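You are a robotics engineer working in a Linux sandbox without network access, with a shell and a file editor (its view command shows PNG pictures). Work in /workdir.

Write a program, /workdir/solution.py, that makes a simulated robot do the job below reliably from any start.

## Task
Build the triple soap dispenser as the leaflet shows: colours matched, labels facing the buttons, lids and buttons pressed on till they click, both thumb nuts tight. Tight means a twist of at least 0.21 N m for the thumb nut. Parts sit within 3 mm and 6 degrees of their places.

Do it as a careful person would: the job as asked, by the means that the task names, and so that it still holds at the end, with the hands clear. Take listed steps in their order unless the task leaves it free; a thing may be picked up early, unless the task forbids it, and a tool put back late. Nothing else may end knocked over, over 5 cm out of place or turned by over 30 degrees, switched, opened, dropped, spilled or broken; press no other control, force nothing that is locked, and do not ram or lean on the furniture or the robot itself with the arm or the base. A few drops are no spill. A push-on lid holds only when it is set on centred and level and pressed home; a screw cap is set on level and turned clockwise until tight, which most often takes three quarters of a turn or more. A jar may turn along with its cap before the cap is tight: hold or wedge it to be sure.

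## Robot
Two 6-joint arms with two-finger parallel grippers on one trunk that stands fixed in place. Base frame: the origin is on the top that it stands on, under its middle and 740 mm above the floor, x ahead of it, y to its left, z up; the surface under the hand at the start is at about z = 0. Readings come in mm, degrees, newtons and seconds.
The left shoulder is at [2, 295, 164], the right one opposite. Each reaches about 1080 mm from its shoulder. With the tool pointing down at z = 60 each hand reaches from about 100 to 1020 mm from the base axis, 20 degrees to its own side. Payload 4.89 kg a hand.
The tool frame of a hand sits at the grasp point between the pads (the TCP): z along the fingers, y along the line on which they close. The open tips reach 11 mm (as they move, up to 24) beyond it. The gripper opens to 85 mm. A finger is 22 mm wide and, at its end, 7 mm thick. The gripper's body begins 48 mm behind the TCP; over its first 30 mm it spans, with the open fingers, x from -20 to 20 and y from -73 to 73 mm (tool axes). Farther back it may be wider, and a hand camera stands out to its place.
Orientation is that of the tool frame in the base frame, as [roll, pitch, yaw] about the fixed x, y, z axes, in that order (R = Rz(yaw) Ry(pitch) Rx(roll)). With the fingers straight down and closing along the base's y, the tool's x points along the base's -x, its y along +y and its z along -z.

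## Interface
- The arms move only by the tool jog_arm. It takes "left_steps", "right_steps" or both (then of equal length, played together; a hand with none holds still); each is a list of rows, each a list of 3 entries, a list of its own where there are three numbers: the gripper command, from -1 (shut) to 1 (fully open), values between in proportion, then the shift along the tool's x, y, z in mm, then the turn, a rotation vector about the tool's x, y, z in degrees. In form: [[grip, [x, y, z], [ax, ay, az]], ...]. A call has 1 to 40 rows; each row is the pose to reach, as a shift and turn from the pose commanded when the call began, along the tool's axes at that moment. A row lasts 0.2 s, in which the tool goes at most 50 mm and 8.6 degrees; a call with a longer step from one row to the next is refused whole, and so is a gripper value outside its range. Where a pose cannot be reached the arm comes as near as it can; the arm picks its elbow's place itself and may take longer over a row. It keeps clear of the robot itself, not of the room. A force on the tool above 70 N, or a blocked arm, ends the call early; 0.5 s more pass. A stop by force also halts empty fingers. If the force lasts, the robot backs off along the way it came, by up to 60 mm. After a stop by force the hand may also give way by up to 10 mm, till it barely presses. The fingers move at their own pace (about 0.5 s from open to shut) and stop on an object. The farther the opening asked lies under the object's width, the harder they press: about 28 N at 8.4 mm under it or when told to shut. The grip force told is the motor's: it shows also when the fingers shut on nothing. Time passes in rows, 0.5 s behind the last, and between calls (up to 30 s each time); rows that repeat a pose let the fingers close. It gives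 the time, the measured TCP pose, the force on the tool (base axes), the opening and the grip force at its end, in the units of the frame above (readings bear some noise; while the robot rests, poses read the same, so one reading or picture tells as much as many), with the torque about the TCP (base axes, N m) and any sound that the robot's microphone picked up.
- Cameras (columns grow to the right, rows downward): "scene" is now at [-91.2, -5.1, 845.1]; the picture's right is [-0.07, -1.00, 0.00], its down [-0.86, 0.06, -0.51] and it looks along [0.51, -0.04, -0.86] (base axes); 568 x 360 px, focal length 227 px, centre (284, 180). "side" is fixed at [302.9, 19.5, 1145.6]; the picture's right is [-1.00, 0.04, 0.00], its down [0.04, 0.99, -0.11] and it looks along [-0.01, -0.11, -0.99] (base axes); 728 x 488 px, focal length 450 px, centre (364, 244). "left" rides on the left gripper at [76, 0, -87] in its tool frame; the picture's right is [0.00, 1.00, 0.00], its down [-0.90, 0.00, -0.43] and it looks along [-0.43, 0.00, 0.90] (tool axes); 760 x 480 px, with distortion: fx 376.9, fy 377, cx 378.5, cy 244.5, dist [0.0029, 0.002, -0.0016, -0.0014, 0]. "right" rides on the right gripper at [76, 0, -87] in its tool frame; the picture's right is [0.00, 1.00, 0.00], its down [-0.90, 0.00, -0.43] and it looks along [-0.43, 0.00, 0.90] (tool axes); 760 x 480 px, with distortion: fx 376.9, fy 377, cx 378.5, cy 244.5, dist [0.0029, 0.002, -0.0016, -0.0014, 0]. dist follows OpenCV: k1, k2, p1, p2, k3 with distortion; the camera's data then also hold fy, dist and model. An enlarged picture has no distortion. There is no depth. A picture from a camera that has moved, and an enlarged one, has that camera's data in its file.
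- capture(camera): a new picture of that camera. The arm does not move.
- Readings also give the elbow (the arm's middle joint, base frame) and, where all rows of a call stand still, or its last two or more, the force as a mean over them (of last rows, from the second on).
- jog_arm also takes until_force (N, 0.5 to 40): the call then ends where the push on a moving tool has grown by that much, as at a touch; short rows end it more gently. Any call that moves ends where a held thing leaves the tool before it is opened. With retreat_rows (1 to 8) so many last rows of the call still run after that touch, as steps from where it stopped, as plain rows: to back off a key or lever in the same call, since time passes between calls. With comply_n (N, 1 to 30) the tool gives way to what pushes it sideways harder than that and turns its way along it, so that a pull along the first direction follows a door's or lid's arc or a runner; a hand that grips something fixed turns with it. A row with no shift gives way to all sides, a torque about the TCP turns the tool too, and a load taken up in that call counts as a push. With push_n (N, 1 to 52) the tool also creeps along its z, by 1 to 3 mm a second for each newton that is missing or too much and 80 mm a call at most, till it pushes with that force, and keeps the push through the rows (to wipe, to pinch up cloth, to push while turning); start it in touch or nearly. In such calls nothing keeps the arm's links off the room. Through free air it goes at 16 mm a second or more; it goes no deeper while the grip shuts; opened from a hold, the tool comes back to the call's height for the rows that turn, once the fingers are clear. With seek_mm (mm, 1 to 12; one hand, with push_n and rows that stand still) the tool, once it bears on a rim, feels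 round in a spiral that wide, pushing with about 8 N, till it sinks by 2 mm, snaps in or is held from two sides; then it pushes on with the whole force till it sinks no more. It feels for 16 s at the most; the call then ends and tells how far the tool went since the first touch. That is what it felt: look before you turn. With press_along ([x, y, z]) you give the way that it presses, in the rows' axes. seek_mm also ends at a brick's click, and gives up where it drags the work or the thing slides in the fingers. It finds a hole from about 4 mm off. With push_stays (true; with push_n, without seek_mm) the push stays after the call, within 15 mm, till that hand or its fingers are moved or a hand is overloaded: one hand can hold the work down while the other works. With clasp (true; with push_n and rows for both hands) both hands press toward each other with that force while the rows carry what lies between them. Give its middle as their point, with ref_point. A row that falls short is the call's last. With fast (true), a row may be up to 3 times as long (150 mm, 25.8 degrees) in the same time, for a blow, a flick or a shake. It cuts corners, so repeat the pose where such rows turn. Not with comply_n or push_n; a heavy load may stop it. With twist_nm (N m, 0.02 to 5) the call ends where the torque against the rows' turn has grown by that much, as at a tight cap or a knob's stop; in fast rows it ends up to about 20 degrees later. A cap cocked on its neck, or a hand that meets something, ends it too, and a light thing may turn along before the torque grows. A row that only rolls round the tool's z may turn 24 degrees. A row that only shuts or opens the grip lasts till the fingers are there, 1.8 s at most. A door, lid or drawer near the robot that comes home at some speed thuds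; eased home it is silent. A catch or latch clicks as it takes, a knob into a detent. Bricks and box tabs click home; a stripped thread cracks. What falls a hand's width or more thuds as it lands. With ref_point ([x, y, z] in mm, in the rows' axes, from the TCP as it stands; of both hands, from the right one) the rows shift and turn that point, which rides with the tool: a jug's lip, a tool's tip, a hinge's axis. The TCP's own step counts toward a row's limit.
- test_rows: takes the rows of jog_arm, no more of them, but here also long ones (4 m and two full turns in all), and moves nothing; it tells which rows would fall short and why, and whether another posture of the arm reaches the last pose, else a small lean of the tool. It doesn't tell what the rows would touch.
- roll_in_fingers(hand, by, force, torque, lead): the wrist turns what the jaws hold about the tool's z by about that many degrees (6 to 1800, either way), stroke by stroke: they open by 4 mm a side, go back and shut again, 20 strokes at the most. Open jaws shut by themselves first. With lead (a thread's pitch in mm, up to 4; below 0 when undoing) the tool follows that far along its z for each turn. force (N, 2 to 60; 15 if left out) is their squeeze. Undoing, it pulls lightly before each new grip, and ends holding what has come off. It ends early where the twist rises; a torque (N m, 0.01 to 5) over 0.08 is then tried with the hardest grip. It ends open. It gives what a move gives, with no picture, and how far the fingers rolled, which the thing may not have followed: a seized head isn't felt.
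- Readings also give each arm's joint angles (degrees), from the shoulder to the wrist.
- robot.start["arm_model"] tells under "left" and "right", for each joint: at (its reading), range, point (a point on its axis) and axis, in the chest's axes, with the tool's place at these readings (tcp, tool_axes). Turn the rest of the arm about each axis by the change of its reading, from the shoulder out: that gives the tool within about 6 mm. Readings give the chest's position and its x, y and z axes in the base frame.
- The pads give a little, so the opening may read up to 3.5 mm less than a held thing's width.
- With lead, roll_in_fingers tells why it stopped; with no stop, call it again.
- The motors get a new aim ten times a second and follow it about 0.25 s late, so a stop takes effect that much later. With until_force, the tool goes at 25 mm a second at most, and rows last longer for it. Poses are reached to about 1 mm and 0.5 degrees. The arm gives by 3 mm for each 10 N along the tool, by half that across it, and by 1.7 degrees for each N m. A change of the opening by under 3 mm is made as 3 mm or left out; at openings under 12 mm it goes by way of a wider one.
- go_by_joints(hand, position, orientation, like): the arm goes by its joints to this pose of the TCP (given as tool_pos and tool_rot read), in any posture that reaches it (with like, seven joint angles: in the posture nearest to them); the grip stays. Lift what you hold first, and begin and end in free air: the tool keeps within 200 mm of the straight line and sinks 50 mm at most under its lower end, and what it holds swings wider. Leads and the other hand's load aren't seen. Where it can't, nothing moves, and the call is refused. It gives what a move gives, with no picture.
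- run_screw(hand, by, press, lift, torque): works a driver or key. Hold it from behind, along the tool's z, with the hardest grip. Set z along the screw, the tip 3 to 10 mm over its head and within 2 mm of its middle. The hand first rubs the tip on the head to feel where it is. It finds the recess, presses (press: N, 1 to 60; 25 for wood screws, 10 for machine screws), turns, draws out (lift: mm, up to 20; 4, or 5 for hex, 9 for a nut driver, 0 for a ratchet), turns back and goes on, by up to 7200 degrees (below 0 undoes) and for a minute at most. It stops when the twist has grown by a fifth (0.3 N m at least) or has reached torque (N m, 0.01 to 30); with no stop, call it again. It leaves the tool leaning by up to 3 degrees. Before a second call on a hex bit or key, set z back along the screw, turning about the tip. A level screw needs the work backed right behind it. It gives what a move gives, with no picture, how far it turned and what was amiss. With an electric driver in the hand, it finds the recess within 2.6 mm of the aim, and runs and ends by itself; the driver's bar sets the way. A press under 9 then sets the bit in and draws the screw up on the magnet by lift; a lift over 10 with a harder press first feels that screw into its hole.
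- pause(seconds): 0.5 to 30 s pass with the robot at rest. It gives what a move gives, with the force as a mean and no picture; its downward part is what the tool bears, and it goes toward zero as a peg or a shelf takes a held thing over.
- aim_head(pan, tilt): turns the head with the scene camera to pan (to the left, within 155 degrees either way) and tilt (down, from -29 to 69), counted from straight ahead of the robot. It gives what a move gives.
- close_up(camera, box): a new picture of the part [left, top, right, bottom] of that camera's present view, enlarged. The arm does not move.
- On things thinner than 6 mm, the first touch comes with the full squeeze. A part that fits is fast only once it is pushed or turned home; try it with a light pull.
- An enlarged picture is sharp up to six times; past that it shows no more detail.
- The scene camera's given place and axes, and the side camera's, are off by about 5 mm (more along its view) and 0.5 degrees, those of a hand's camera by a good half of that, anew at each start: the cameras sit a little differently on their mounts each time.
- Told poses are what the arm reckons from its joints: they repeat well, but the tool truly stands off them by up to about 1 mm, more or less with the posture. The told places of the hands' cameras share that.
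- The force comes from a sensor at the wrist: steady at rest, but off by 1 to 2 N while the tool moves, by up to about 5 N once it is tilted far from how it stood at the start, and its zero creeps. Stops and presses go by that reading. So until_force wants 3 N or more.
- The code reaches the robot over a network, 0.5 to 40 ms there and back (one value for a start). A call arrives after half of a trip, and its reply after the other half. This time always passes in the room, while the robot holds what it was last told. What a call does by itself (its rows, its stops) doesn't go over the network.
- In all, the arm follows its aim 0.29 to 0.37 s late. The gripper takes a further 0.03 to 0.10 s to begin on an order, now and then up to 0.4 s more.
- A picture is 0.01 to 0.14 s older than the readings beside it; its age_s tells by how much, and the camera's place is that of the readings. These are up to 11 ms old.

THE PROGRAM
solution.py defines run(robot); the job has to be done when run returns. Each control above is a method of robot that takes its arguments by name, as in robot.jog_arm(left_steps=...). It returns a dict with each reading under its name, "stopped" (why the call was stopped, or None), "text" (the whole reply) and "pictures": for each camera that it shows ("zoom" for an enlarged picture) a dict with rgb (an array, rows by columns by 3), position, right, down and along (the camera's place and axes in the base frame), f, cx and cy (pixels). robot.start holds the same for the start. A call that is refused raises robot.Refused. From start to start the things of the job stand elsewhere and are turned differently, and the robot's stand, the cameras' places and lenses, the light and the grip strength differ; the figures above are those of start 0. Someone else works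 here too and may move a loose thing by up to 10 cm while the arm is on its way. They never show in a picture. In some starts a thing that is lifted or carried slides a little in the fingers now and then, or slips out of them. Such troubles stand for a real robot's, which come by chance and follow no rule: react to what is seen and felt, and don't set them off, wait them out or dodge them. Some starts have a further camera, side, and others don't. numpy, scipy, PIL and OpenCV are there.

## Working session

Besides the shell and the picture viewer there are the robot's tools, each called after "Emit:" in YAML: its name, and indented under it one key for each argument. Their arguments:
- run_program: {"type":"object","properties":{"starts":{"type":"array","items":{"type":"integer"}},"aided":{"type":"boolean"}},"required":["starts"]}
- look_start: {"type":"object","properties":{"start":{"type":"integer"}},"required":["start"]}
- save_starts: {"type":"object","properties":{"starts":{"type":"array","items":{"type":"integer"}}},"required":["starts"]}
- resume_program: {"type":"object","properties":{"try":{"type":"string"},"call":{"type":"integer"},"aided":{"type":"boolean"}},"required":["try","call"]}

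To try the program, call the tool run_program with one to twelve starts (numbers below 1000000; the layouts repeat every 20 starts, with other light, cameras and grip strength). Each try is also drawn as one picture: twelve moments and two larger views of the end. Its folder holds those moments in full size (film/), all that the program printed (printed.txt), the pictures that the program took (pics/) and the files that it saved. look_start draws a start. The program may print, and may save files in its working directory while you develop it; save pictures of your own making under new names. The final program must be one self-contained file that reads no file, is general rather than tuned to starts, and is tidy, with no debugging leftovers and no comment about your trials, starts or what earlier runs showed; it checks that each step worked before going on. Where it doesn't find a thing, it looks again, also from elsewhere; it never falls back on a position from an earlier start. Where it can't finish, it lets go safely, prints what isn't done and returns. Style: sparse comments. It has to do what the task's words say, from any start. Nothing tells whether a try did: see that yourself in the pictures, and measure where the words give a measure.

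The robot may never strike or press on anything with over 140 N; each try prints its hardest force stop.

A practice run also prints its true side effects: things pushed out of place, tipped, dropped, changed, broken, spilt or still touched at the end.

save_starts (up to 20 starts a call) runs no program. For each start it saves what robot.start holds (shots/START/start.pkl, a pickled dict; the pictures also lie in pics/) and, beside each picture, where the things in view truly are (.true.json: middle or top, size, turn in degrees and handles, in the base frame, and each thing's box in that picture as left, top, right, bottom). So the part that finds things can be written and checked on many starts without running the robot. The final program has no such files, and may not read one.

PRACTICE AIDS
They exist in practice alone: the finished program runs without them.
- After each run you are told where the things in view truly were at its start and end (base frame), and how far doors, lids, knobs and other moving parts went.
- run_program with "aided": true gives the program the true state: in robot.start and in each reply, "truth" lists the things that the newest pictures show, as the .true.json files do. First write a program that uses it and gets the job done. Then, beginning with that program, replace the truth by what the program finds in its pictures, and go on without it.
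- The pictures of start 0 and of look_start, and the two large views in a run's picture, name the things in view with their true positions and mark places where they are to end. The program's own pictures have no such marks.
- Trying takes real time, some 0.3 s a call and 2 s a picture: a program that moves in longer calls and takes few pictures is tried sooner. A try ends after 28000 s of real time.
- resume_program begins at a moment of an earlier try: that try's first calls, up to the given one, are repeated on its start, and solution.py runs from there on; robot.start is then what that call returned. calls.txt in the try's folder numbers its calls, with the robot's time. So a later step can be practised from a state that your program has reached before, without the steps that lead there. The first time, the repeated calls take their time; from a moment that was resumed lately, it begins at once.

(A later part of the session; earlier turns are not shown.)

```bash
cd /workdir && sed -n 1,620p solution.py
```

```text
"""Builds the triple soap dispenser: nozzles, valves, tanks, lids, buttons, lock bar, thumb nuts.

Lengths are in mm, angles in degrees, poses are 4 x 4 matrices in the base frame.
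"""
import copy
import functools
import itertools
from collections import namedtuple

import cv2
import numpy as np
from scipy import ndimage
from scipy.spatial import cKDTree
from scipy.spatial.transform import Rotation

# ---------------------------------------------------------------- poses

UP = np.array([0.0, 0.0, 1.0])


def turn(vector):
    return Rotation.from_rotvec(np.array(vector, float), degrees=True).as_matrix()


def turn_of(matrix):
    return Rotation.from_matrix(matrix[:3, :3]).as_rotvec(degrees=True)


def pose(place=(0, 0, 0), axes=None, yaw=0.0):
    T = np.eye(4)
    T[:3, :3] = turn([0, 0, yaw]) if axes is None else axes
    T[:3, 3] = place
    return T


def inv(T):
    return pose(-T[:3, :3].T @ T[:3, 3], T[:3, :3].T)


def apply(T, points):
    return np.asarray(points, float) @ T[:3, :3].T + T[:3, 3]


def yaw_of(T):
    return np.degrees(np.arctan2(T[1, 0], T[0, 0]))


def tilt_of(T):
    return np.degrees(np.arccos(np.clip(T[2, 2], -1, 1)))


def wrap(angle, period=360.0):
    return (angle + period / 2) % period - period / 2


def norm(v):
    return np.linalg.norm(v, axis=-1)


def unit(v):
    v = np.asarray(v, float)
    return v / np.maximum(norm(v), 1e-9)[..., None]


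def raised(T, by):
    return pose([0, 0, by]) @ T


def pointing_down(place, yaw=0.0, lean=0.0):
    """Tool pose; at yaw 0 the hand camera is on the robot's side, lean 25 makes it look straight down."""
    return pose(place, turn([0, 0, yaw]) @ np.diag([-1.0, 1.0, -1.0]) @ turn([0, lean, 0]))


# ---------------------------------------------------------------- shapes

class Solid:
    """A closed surface through a run of rings, listed from the bottom outside upward."""

    def __init__(self, rings, hollow=False, at=None):
        m, n = len(rings), len(rings[0])
        self.points = np.concatenate(rings)
        if at is not None:
            self.points = apply(at, self.points)
        faces = []
        for i, j in itertools.product(range(m if hollow else m - 1), range(n)):
            low, high, k = i * n, (i + 1) % m * n, (j + 1) % n
            faces += [(low + j, low + k, high + k), (low + j, high + k, high + j)]
        if not hollow:
            top = (m - 1) * n
            faces += [f for j in range(1, n - 1) for f in ((0, j + 1, j), (top, top + j, top + j + 1))]
        self.faces = np.array(faces)
        a, b, c = self.points[self.faces.T]
        self.normals = unit(np.cross(b - a, c - a))
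        self.levels = (self.normals * a).sum(1)
        owner = {(f[k], f[(k + 1) % 3]): i for i, f in enumerate(faces) for k in range(3)}
        self.edges = np.array([(p, q, i, owner[q, p]) for (p, q), i in owner.items()])

    def moved(self, T):
        other = copy.copy(self)
        other.points, other.normals = apply(T, self.points), self.normals @ T[:3, :3].T
        other.levels = self.levels + other.normals @ T[:3, 3]
        return other

    def facing(self, eye):
        return self.normals @ eye > self.levels

    def outline(self, eye):
        """Ends of the outline's edges, and their trust: a face seen at a grazing angle mirrors what lies beside it."""
        front = self.facing(eye)
        edges = self.edges[front[self.edges[:, 2]] & ~front[self.edges[:, 3]]]
        a, b = self.points[edges[:, 0]], self.points[edges[:, 1]]
        ray = unit(a - eye)
        third = self.points[self.faces[edges[:, 2]]].sum(1) - 2 * a - b
        width = abs((third * unit(np.cross(b - a, ray))).sum(1))
        grazed = (abs((self.normals[edges[:, 2]] * ray).sum(1)) < 0.3) & (width > 0.45) & (width < 4)
        return a, b, np.where(grazed, 0.2, 1.0)


def lathe(profile, **options):
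    a = np.linspace(0, 2 * np.pi, 28, endpoint=False)
    return Solid([np.c_[r * np.cos(a), r * np.sin(a), np.full(28, z)] for r, z in profile], **options)


def block(hx, hy, radius, profile, **options):
    """A rounded box; the profile lists (inset, height)."""
    rings = []
    for inset, z in profile:
        r = max(radius - inset, 0.05)
        rings.append(np.array([(sx * (hx - inset - r) + r * np.cos(a), sy * (hy - inset - r) + r * np.sin(a), z)
                               for k, (sx, sy) in enumerate(((1, 1), (-1, 1), (-1, -1), (1, -1)))
                               for a in (k + np.linspace(0, 1, 5 if radius > 0.5 else 2)) * np.pi / 2]))
    return Solid(rings, **options)


def box(x, y, z):
    return block((x[1] - x[0]) / 2, abs(y[1] - y[0]) / 2, 0, [(0, z[0]), (0, z[1])],
                 at=pose([sum(x) / 2, sum(y) / 2, 0]))


COLOURS = ("yellow", "red", "blue")
TRAY, TRAY_RIM, BAR_REST = 4.0, 12.0, 9.0
DECK, SHOULDER, STUD_TOP = 78.0, 169.0, 195.0
PITCH, POST, TAB, TAB_TOP = 70.0, 112.0, 47.2, 93.5


def frame_shape():
    """Origin on the table under the middle pocket, x toward the blue one, the buttons at -y."""
    shape = [(box((-125, 125), (-57, 40), (DECK - 6, DECK)), "metal"),
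             (box((-124, 124), (-50, 39), (4, DECK - 6)), None),
             (box((-125, 125), (-58, 68), (0, 4)), None)]
    for k, colour in enumerate(COLOURS):
        x = (k - 1) * PITCH
        rim = [(0, 0), (0, 8.2), (0.8, 9), (1.6, 9), (3.1, 7.5), (3.1, 0)]
        tab = [(0, DECK), (0, TAB_TOP - 1), (1, TAB_TOP)]
        shape += [(block(29.9, 29.9, 3.6, rim, hollow=True, at=pose([x, 0, DECK])), colour),
                  (block(15.7, 2.2, 0, tab, at=pose([x, -TAB, 0])), "metal")]
    post = [(7, DECK), (7, SHOULDER), (3.9, SHOULDER), (3.9, STUD_TOP - 1), (3, STUD_TOP)]
    return shape + [(lathe(post, at=pose([x, 0, 0])), "metal") for x in (-POST, POST)]


@functools.lru_cache(None)
def part_shape(kind, colour=None):
    """Origin in the middle of the underside; a tank's label is at -y."""
    if kind == "nozzle":
        return [(lathe([(3.9, 0), (10.35, 10), (10.35, 28), (16, 28), (16, 31), (12, 31), (12, 41.8), (10.8, 43),
                        (9.3, 43), (8, 41.7), (8, 29)]), "grey")]
    if kind == "valve":
        return [(lathe([(6.3, 0), (7.3, 1), (7.3, 10.9), (6.3, 11.9), (4.9, 11.9), (4.9, 19.3), (6.3, 20.7),
                        (6.3, 30), (5.3, 31)]), "green")]
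    if kind == "tank":
        cup = [(3, 3.5), (3, 0), (0.8, 0), (0, 0.8), (0, 71.2), (0.8, 72), (1.8, 72), (3, 70.8), (3, 6.5)]
        return [(block(26, 26, 3.2, cup), colour), (lathe([(12.7, 3.45), (12.7, 3.5)]), "hole")]
    if kind == "lid":
        return [(block(22.6, 22.6, 1.5, [(1, 0), (0, 1), (0, 6)]), colour),
                (block(26, 26, 3.2, [(0, 6), (0, 11), (1, 12)]), colour),
                (lathe([(9, 12), (9, 23), (8, 24)]), colour)]
    if kind == "button":
        return [(block(20, 7, 3.2, [(0, 0), (0, 23.2), (1.8, 25)]), colour),
                (box((-16, 16), (-3, 3), (-0.05, 0)), "hole")]
    if kind == "bar":
        holes = [(lathe([(5.2, 8), (5.2, 8.05)], at=pose([x, 0, 0])), "metal") for x in (-POST, POST)]
        return [(block(123, 13, 0, [(0, 0), (0, 8)]), "metal")] + holes
    return [(lathe([(14.7, 5), (14.7, 16)]), "black"), (lathe([(4.25, 16), (4.25, 16.05)]), "metal"),
            (lathe([(8, 0), (8, 5)]), None)]


def tip_reach(opening):
    """How far the finger tips stand beyond the TCP."""
    return np.sqrt(57.5 ** 2 - (opening / 2 - 5.5) ** 2) - 33.0


@functools.lru_cache(64)
def gripper_shape(opening):
    """Convex pieces in the tool frame; the first two are the pads, the last is the camera."""
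    half, tip = opening / 2, tip_reach(opening)
    arc = np.linspace(0, np.pi / 2, 5)
    pad = np.r_[[[-10.85, tip - 37.5], [10.85, tip - 37.5]],
                np.c_[6.1 + 4.75 * np.cos(arc), tip - 4.75 + 4.75 * np.sin(arc)],
                np.c_[-6.1 - 4.75 * np.sin(arc), tip - 4.75 + 4.75 * np.cos(arc)]]
    swing = np.arctan2(tip + 33, half - 5.5) - 0.99
    knee = np.array([30.6 + 31.7 * np.cos(swing), -83.5 + 31.7 * np.sin(swing)])
    outer = np.array([[half + 14, tip - 37.5], [half + 2, tip - 37.5], [25, -92], knee + [5, -5], knee + [6, 2],
                      [half + 31, tip - 48]])
    inner = np.array([[half + 14, tip - 42], [half + 1.5, tip - 40], [7, -78], [20, -82]])
    sides = [turn([0, 0, 0]), turn([0, 0, 180])]
    shape = [(Solid([np.c_[pad, np.full(len(pad), y)] for y in (half, half + 7.5)],
                    at=pose(axes=side @ turn([90, 0, 0]))), "black") for side in sides]
    for side in sides:
        at = pose(axes=side @ np.array([[0, 0, 1], [1, 0, 0], [0, 1, 0]]))
        back = np.array([[half + 14.5, tip - 6], [half + 7, tip - 6], [half + 7, tip - 40], [half + 14.5, tip - 40]])
        shape += [(Solid([np.c_[edge, np.full(len(edge), x)] for x in (-width, width)], at=at), None)
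                  for edge, width in ((back, 8), (outer, 14), (inner, 19.5))]
    return shape + [(solid, None) for solid in (
        box((-19.5, 19.5), (-40, 40), (-95, -60)), lathe([(40, -290), (38, -99), (26, -88)]),
        box((-58, -30), (-17, 17), (-130, -82)), box((30, 100), (-18, 18), (-130, -80)))]


@functools.lru_cache(None)
def surface_points(solid, spacing=3.0):
    points = []
    for a, b, c in solid.points[solid.faces]:
        n = int(max(norm(b - a), norm(c - a)) / spacing) + 1
        u, v = np.triu_indices(n + 1)
        points.append(a + np.outer(u / n, b - a) + np.outer((v - u) / n, c - a))
    points = np.concatenate(points)
    return points[np.unique(np.round(points / spacing), axis=0, return_index=True)[1]]


def clearance(tool, opening, cloud):
    """Distance from the gripper to the nearest of the points, at most 30."""
    points = apply(inv(tool), cloud)
    points = points[(abs(points[:, :2]) < (130, 105)).all(1) & (points[:, 2] < 55)]
    least = 30.0
    for solid, _ in gripper_shape(round(opening)):
        gap = norm(np.maximum(0, np.maximum(solid.points.min(0) - points, points - solid.points.max(0))))
        near = gap < max(least, 0.01)
        if near.any():
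            planes = (points[near] @ solid.normals.T - solid.levels).max(1)
            least = min(least, np.where(gap[near] > 0, np.maximum(planes, gap[near]), planes).min())
    return least


FRAME = frame_shape()
HOLDER = lathe([(14, 0), (14, 28)])

# ---------------------------------------------------------------- pictures

HUES = {"red": (2, 17), "yellow": (45, 15), "green": (140, 35), "blue": (226, 28)}


def blueness(rgb):
    return (rgb[..., 2] - rgb[..., 0]) / (rgb[..., 2] + rgb[..., 0] + 5)


class View:
    """A picture with its camera; mount is the correction to the camera's told place."""

    def __init__(self, picture, mount=np.eye(4), gains=np.ones(3)):
        axes = np.array([picture["right"], picture["down"], picture["along"]], float).T
        self.told = pose(picture["position"], Rotation.from_matrix(axes).as_matrix())
        self.T = self.told @ mount
        self.focal = np.array([picture["f"], picture.get("fy", picture["f"])], float)
        self.centre = np.array([picture["cx"], picture["cy"]], float) - 0.5
        self.dist = np.array(picture.get("dist", np.zeros(5)), float)
        self.rgb = cv2.GaussianBlur(np.asarray(picture["rgb"], np.float32), (0, 0), 0.6) * np.float32(gains)
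        self.size = np.array(self.rgb.shape[1::-1])
        self.tool = None
        self.hands = []
        self.benefit = 0.0  # how much an edge counts that lacks the colour expected
        self.maps = {}

    @property
    def eye(self):
        return self.T[:3, 3]

    def project(self, points, camera=None):
        q = apply(inv(self.T if camera is None else camera), points)
        x, y = np.moveaxis(q[..., :2] / np.maximum(q[..., 2:], 1.0), -1, 0)
        k1, k2, p1, p2, k3 = self.dist
        r = np.minimum(x * x + y * y, 4.0)
        g = 1 + r * (k1 + r * (k2 + r * k3))
        near = r < 4.0
        bent = [x * g + near * (2 * p1 * x * y + p2 * (r + 2 * x * x)),
                y * g + near * (p1 * (r + 2 * y * y) + 2 * p2 * x * y)]
        return np.stack(bent, -1) * self.focal + self.centre

    def rays(self, pixels):
        flat = ((np.asarray(pixels, float) - self.centre) / self.focal).reshape(-1, 1, 2)
        flat = cv2.undistortPoints(flat, np.eye(3), self.dist).reshape(-1, 2)
        return np.c_[flat, np.ones(len(flat))] @ self.T[:3, :3].T

    def on_level(self, pixels, z):
        rays = self.rays(pixels)
        return self.eye + rays * ((z - self.eye[2]) / np.minimum(rays[:, 2:], -1e-3))

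    def scale(self, point):
        """Pixels per mm at that point."""
        return self.focal[0] / max((np.asarray(point) - self.eye) @ self.T[:3, 2], 20.0)

    def inside(self, pixels, margin=0.0):
        return ((pixels >= margin) & (pixels <= self.size - 1 - margin)).all(-1)

    def sample(self, pixels, image=None):
        pixels = np.float32(pixels)
        return cv2.remap(self.rgb if image is None else image, pixels[..., 0], pixels[..., 1], cv2.INTER_LINEAR,
                         borderMode=cv2.BORDER_REPLICATE)

    def likeness(self, material):
        """How much each pixel looks like the material, from 0 to 1."""
        if material not in self.maps:
            self.maps[material] = np.float32(np.clip(self._likeness(material), 0, 1))
        return self.maps[material]

    def _likeness(self, material):
        if material in HUES:
            hue, saturation, value = cv2.split(cv2.cvtColor(self.rgb, cv2.COLOR_RGB2HSV))
            middle, width = HUES[material]
            floor = {"yellow": 0.38, "red": 0.2}.get(material, 0.17)
            return (np.clip((width - abs(wrap(hue - middle))) / 6 + 0.5, 0, 1)
                    * np.clip((saturation * value / (value + 4) - floor) / 0.22, 0, 1))
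        if material == "black":
            grey = self.rgb.max(2)
            return (0.7 - grey / np.percentile(grey, 70)) / 0.25 + 0.5
        return np.ones(self.rgb.shape[:2])

    def first_hit(self, pixels, bodies):
        """Depth and index of the nearest of the (solid, material, pose) bodies behind each pixel."""
        rays = self.rays(pixels)
        depth, index = np.full(len(rays), np.inf), np.full(len(rays), -1)
        for i, (solid, _, T) in enumerate(bodies):
            eye = apply(inv(T), self.eye)
            d = rays @ T[:3, :3] + 1e-12
            low, high = (solid.points.min(0) - eye) / d, (solid.points.max(0) - eye) / d
            near = np.flatnonzero(np.maximum(np.minimum(low, high).max(1), 0) <= np.maximum(low, high).min(1))
            front = solid.facing(eye)
            if not len(near) or not front.any():
                continue
            a, b, c = solid.points[solid.faces[front].T] - eye
            d = d[near]
            through = (d @ np.cross(a, b).T <= 0) & (d @ np.cross(b, c).T <= 0) & (d @ np.cross(c, a).T <= 0)
            reach = (solid.normals[front] * a).sum(1) / np.minimum(d @ solid.normals[front].T, -1e-9)
            reach = np.where(through, reach, np.inf).min(1)
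            closer = reach < depth[near]
            depth[near[closer]], index[near[closer]] = reach[closer], i
        return depth, index


def placed(shape, T):
    return [(solid, material, T) for solid, material in shape]


class Outline:
    """Points on the visible outline of a shape in a view, and the picture's edges beside them."""

    def __init__(self, view, shape, T, others=(), count=240):
        self.view = view
        eye = apply(inv(T), view.eye)
        lines = [(*solid.outline(eye), k) for k, (solid, material) in enumerate(shape) if material]
        a, b, trust = (np.concatenate([line[i] for line in lines]) for i in range(3))
        piece = np.concatenate([np.full(len(line[0]), line[3]) for line in lines])
        ends = np.r_[0, np.cumsum(norm(np.cross(b - a, unit(a - eye))))]
        along = np.interp((np.arange(count) + 0.5) * ends[-1] / count, ends, np.arange(len(ends)))
        k = along.astype(int)
        points, tangents, piece = a[k] + (b - a)[k] * (along - k)[:, None], unit(b - a)[k], piece[k]
        pixels = view.project(apply(T, points))
        step = unit(view.project(apply(T, points + 0.1 * tangents)) - pixels)
        normals = np.c_[-step[:, 1], step[:, 0]]
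        bodies = placed(shape, T) + list(others) + view.hands
        depth = apply(inv(view.T) @ T, points)[:, 2]
        materials = np.array([body[1] or "" for body in bodies] + [""])
        keep = view.inside(pixels, 4) & (depth > 20)
        keep &= view.first_hit(pixels - 0.05 * normals, bodies)[0] > depth - 1.5
        behind, beside = view.first_hit(pixels + 2.5 * normals, bodies)
        keep &= behind > depth - 4 * depth / view.focal[0] - 2
        keep &= view.first_hit(pixels - 2 * normals, bodies)[1] < len(shape)
        keep &= (materials[beside] != materials[piece]) | np.isin(materials[piece], ("grey", "metal"))
        keep &= ~((beside >= len(bodies) - len(view.hands)) & (materials[piece] == "black"))
        self.points, self.pixels, self.normals = points[keep], pixels[keep], normals[keep]
        self.materials, self.piece, self.trust = materials[piece][keep], piece[keep], trust[k][keep]
        self.seen = keep.mean()
        self.scale = view.focal[0] / depth[keep].mean() if keep.any() else 1.0

    def search(self, reach):
        """Rates each spot across the outline, up to reach pixels away, as the shape's edge."""
        self.offsets = np.arange(-np.ceil(reach) - 3, np.ceil(reach) + 3.1, 0.5)
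        lines = self.pixels[:, None] + self.normals[:, None] * self.offsets[:, None]
        colours = self.view.sample(lines)
        slope = ndimage.gaussian_filter1d(colours, 1.4, axis=1, order=1, mode="nearest") * 2
        level = ndimage.uniform_filter1d(colours.mean(2), 17, axis=1, mode="nearest") + 15
        light = slope.mean(2)
        tint = norm(slope - light[..., None])
        self.contrast = np.hypot(light, 2 * tint)
        self.rating = 1 - np.exp(-self.contrast / level / 0.04)
        for material in set(self.materials) & {*HUES, "black", "hole"}:
            rows = self.materials == material
            like = self.view.sample(lines[rows], self.view.likeness(material))
            if material not in HUES:
                self.contrast[rows] = np.maximum(light[rows], 0)
                self.rating[rows] = 1 - np.exp(-self.contrast[rows] / level[rows] / 0.1)
                fall = np.roll(like, 4, 1)
            else:
                self.contrast[rows] = np.hypot(0.3 * light[rows], tint[rows])
                fall = np.roll(like, 4, 1) - np.roll(like, -5, 1)
            if material == "blue":  # its sides mirror the tray and turn nearly grey
                blue = blueness(colours[rows])
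                inner, outer = np.roll(blue, 4, 1), np.roll(blue, -5, 1)
                faint = np.minimum((inner - outer - 0.04) / 0.15, (inner + 0.06) / 0.1)
                fall = np.maximum(fall * (outer < 0.08), faint * (outer < 0.03))
            self.rating[rows] *= np.clip(1.5 * fall, self.view.benefit, 1)
        c = self.contrast
        left, right = np.roll(c, 1, 1), np.roll(c, -1, 1)
        self.rating *= (c >= left) & (c > right) & (abs(self.offsets) <= reach)
        self.spots = self.offsets + 0.25 * np.clip((right - left) / np.maximum(2 * c - left - right, 1e-6), -1, 1)
        return self

    def shift(self, T, camera=None):
        return ((self.view.project(apply(T, self.points), camera) - self.pixels) * self.normals).sum(1)

    def match(self, shift, spread):
        """The best edge near each shifted point, and its weight."""
        weights = self.rating * np.exp(-0.5 * ((self.spots - shift[:, None]) / spread) ** 2)
        best = weights.argmax(1)
        rows = np.arange(len(best))
        return self.spots[rows, best], weights[rows, best]


def align(outlines, shifts, sigmas, spread, start=None):
    """Finds the parameters x, kept near 0 by their sigmas, with which shifts(x) lays the outlines on edges."""
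    sigmas = np.array(sigmas, float)
    x = np.zeros(len(sigmas)) if start is None else np.array(start, float)
    free = np.flatnonzero(sigmas > 0)
    first = x.copy()
    base = np.concatenate(shifts(x))
    slopes = np.array([(np.concatenate(shifts(x + 0.01 * np.eye(len(x))[i])) - base) / 0.01 for i in free]).T
    cuts = np.cumsum([len(o.points) for o in outlines])[:-1]
    trust = np.concatenate([o.trust for o in outlines])
    detail = sum(len(o.points) * o.scale ** 2 for o in outlines)
    prior = np.diag((1.5 + 0.002 * detail) / sigmas[free] ** 2)
    for width in np.geomspace(max(spread, 0.8), 0.8, 12):
        now = base + slopes @ (x - first)[free]
        spots, weights = map(np.concatenate, zip(*[o.match(s, width) for o, s in zip(outlines, np.split(now, cuts))]))
        weighted = slopes.T * weights * trust
        x[free] += np.linalg.solve(weighted @ slopes + prior, weighted @ (spots - now) - prior @ x[free])
    return x


def nudged(T, x, axes=np.eye(3), about=(0, 0, 0)):
    """T shifted by x[:3] and turned by x[3:6] about its own point, both along the given axes."""
    pivot = apply(T, about)
    spin = turn(axes @ x[3:6])
    return pose(pivot + axes @ x[:3] - spin @ pivot, spin) @ T


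def agreement(views, shape, T, others=(), count=240, slack=0.35):
    """The share of the outline that is visible and lies on edges, and the share that is visible."""
    weights, trust, seen = [], [], 0.0
    for view in views:
        outline = Outline(view, shape, T, others, count)
        if len(outline.points) >= 8:
            spread = max(1.0, slack * outline.scale)
            weights += list(outline.search(3 * spread).match(np.zeros(len(outline.points)), spread)[1])
            trust += list(outline.trust)
            seen = max(seen, outline.seen)
    return (float(np.average(weights, weights=trust)) if weights else 0.0), seen


def fit(views, shape, T, sigmas, reaches=(4.0, 1.5), others=(), axes=np.eye(3), about=(0, 0, 0), count=240):
    """The pose near T at which the shape's outline suits the views best, and how well it does."""
    x = np.zeros(6)
    for reach in reaches:
        now = nudged(T, x, axes, about)
        outlines = [o for o in (Outline(view, shape, now, others, count) for view in views) if len(o.points) >= 8]
        if not outlines:
            return T, 0.0
        pixels = max(2.5, max(reach * o.scale for o in outlines))
        x = align([o.search(pixels) for o in outlines],
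                  lambda x: [o.shift(nudged(T, x, axes, about)) for o in outlines], sigmas, 0.7 * pixels, x)
    T = nudged(T, x, axes, about)
    return T, agreement(views, shape, T, others, count)[0]


# ---------------------------------------------------------------- finding things

COMPASS = np.array([[np.cos(a), np.sin(a)] for a in np.radians(np.arange(0, 360, 15))])
FLAT = [15, 15, 1, 0, 0, 10]


def roughness(view):
    grey = view.rgb.mean(2)
    smooth = cv2.GaussianBlur(grey, (0, 0), 3)
    return cv2.medianBlur(np.uint8(np.clip(1000 * abs(grey - smooth) / (smooth + 20), 0, 255)), 9) / 1000


def colour_gains(view):
    """Gains that make the speckled table top a faintly warm grey."""
    rgb = view.rgb
    speckled = cv2.erode(np.uint8(roughness(view) > 0.03), np.ones((9, 9), np.uint8)) > 0
    plain = (rgb.min(2) > 0.6 * rgb.max(2)) & (rgb.min(2) > 50)
    grey = np.median(rgb[speckled & plain if (speckled & plain).sum() > 5000 else plain], 0)
    return grey.mean() / grey * [1.02, 1.0, 0.98]


def table_edge(view, sign):
    """How far the speckled top reaches to that side; a wall stands there."""
    x, y = np.mgrid[250:600:4, 480:720:2]
    speckle = np.median(view.sample(view.project(np.stack([x, sign * y, 0 * x], -1)), np.float32(roughness(view))), 0)
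    return np.clip(y[0, np.flatnonzero(speckle >= 0.6 * speckle.max())[-1]], 550, 640)


def masks(view, material):
    if material in HUES:
        return [view.likeness(material) > 0.35]
    grey = cv2.GaussianBlur(view.rgb.max(2), (0, 0), 1.2)
    grey /= np.percentile(grey, 70)
    plain = sum(view.likeness(colour) for colour in HUES) < 0.7
    if material == "black":
        return [plain & (grey < level) for level in (0.4, 0.52, 0.64, 0.74)]
    blue = blueness(cv2.GaussianBlur(view.rgb, (0, 0), 1.2))
    found = [plain & (blue > level) for level in (-0.05, -0.02, 0.01, 0.03)]
    if material == "metal":
        found += [plain & (blue > -0.05) & (roughness(view) < 0.03), plain & (grey > 1.25)]
    return found


def cover(view, bodies, margin=4.0):
    """The pixels on and around these bodies."""
    mask = np.zeros(view.rgb.shape[:2], np.uint8)
    for solid, _, T in bodies:
        points = apply(T, solid.points)
        hull = cv2.convexHull(np.int32(np.clip(view.project(points), -9000, 9000)))
        border = min(int(2 * margin * view.scale(points.mean(0))) + 1, 99)
        cv2.polylines(cv2.fillConvexPoly(mask, hull, 1), [hull], True, 1, border)
    return mask > 0


def blobs(view, material, known=(), least=40):
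    """Outer corners of the patches of that material which no known body accounts for, and the point behind each."""
    covered, found = cover(view, [body for body in known if body[1] == material]), []
    for mask in masks(view, material):
        mask = np.uint8(mask & ~covered)
        if material in HUES:
            mask = cv2.morphologyEx(mask, cv2.MORPH_CLOSE, np.ones((3, 3), np.uint8))
        else:
            mask = cv2.morphologyEx(mask, cv2.MORPH_OPEN, cv2.getStructuringElement(cv2.MORPH_ELLIPSE, (5, 5)))
        contours = cv2.findContours(mask, cv2.RETR_LIST, cv2.CHAIN_APPROX_SIMPLE)[0]
        found += [cv2.convexHull(c)[:, 0].astype(float) for c in contours if cv2.contourArea(c, True) < -least]
    if not found:
        return
    middles = [(corners.min(0) + corners.max(0)) / 2 for corners in found]
    depths, hits = view.first_hit(middles, list(known) + view.hands)
    for corners, middle, depth, hit in zip(found, middles, depths, hits):
        if hit < 0:
            yield corners, view.on_level([middle], 15)[0]
        elif hit < len(known) and known[hit][1] not in (material, None):
            point = view.eye + depth * view.rays([middle])[0]
            if point[2] > DECK - 2:
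                yield corners, point


def lay_on_blob(view, corners, points, poses):
    """Slides each pose on its level till its points span the blob; gives (misfit in mm, pose), the best first."""
    span = (corners @ COMPASS.T).max(0) + 0.5
    clouds = np.array([apply(T, points) for T in poses])
    middles = (clouds.min(1) + clouds.max(1)) / 2
    centre = (corners.min(0) + corners.max(0)) / 2
    spot = view.on_level([centre], middles[0, 2])[0]
    shifts = np.array([view.on_level([centre], m[2])[0] - m for m in middles])
    slopes = COMPASS @ (view.project(spot + np.eye(3)[:2]) - view.project(spot)).T
    for _ in range(3):
        gaps = span - (view.project(clouds + shifts[:, None]) @ COMPASS.T).max(1)
        shifts[:, :2] += gaps @ np.linalg.pinv(slopes).T
    misfit = np.sqrt((gaps ** 2).mean(1)) / view.scale(spot)
    return [(misfit[i], pose(shifts[i]) @ poses[i]) for i in np.argsort(misfit)]


def corners_of(shape):
    return np.concatenate([solid.points for solid, _ in shape])


def on_table(T):
    return 60 < T[0, 3] < 720 and abs(T[1, 3]) < 620


def find_frame(view, shape, known=()):
    """The frame's pose from any two of its coloured stations; shape includes what has been fitted."""
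    stations = []
    for k, colour in enumerate(COLOURS):
        x = (k - 1) * PITCH
        points = corners_of([piece for piece in shape if piece[1] == colour]) - [x, 0, 0]
        yaws = range(0, 360 if points[:, 1].min() < -40 else 90, 10)
        for corners, _ in blobs(view, colour, known, 60):
            misfit, T = lay_on_blob(view, corners, points, [pose(yaw=a) for a in yaws])[0]
            if misfit < 9 and on_table(T):
                stations.append((x, T[:3, 3], misfit))
    guesses = [(p[2] + q[2] + abs(norm(q[1] - p[1]) - (q[0] - p[0])), p, q)
               for p, q in itertools.combinations(stations, 2) if q[0] > p[0]]
    best = None, 0.0
    for misfit, p, q in sorted(guesses, key=lambda g: g[0])[:5]:
        if misfit < 30 and best[1] < 0.6:
            d = q[1] - p[1]
            guess = pose((p[1] + q[1]) / 2, yaw=np.degrees(np.arctan2(d[1], d[0]))) @ pose([-(p[0] + q[0]) / 2, 0, 0])
            best = max(best, fit([view], shape, guess, [15, 15, 3, 0, 0, 8], (10, 5, 2), known, count=900),
                       key=lambda b: b[1])
    return best[0] if best[1] > 0.45 else None


def calibrate(views, fingers):
    """Finds where the hand camera sits from the fingers and the level frame, and corrects the views."""
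    camera = inv(views[0].tool) @ views[0].told
    in_tool = [copy.copy(view) for view in views]

    def mounted(mount):
        for view, twin in zip(views, in_tool):
            view.T, twin.T, twin.hands = view.told @ mount, camera @ mount, []
        return mount

    mounted(np.eye(4))
    fits = [fit(in_tool, fingers, pose(shift), [3, 3, 3, 0.05, 0.02, 0.2], (4, 2, 1), about=camera[:3, 3], count=500)
            for shift in itertools.product((-6, -2, 2, 6), (-6, -2, 2, 6), (-8, 0, 8))]
    mount = mounted(inv(camera) @ inv(max(fits, key=lambda f: f[1])[0]) @ camera)
```

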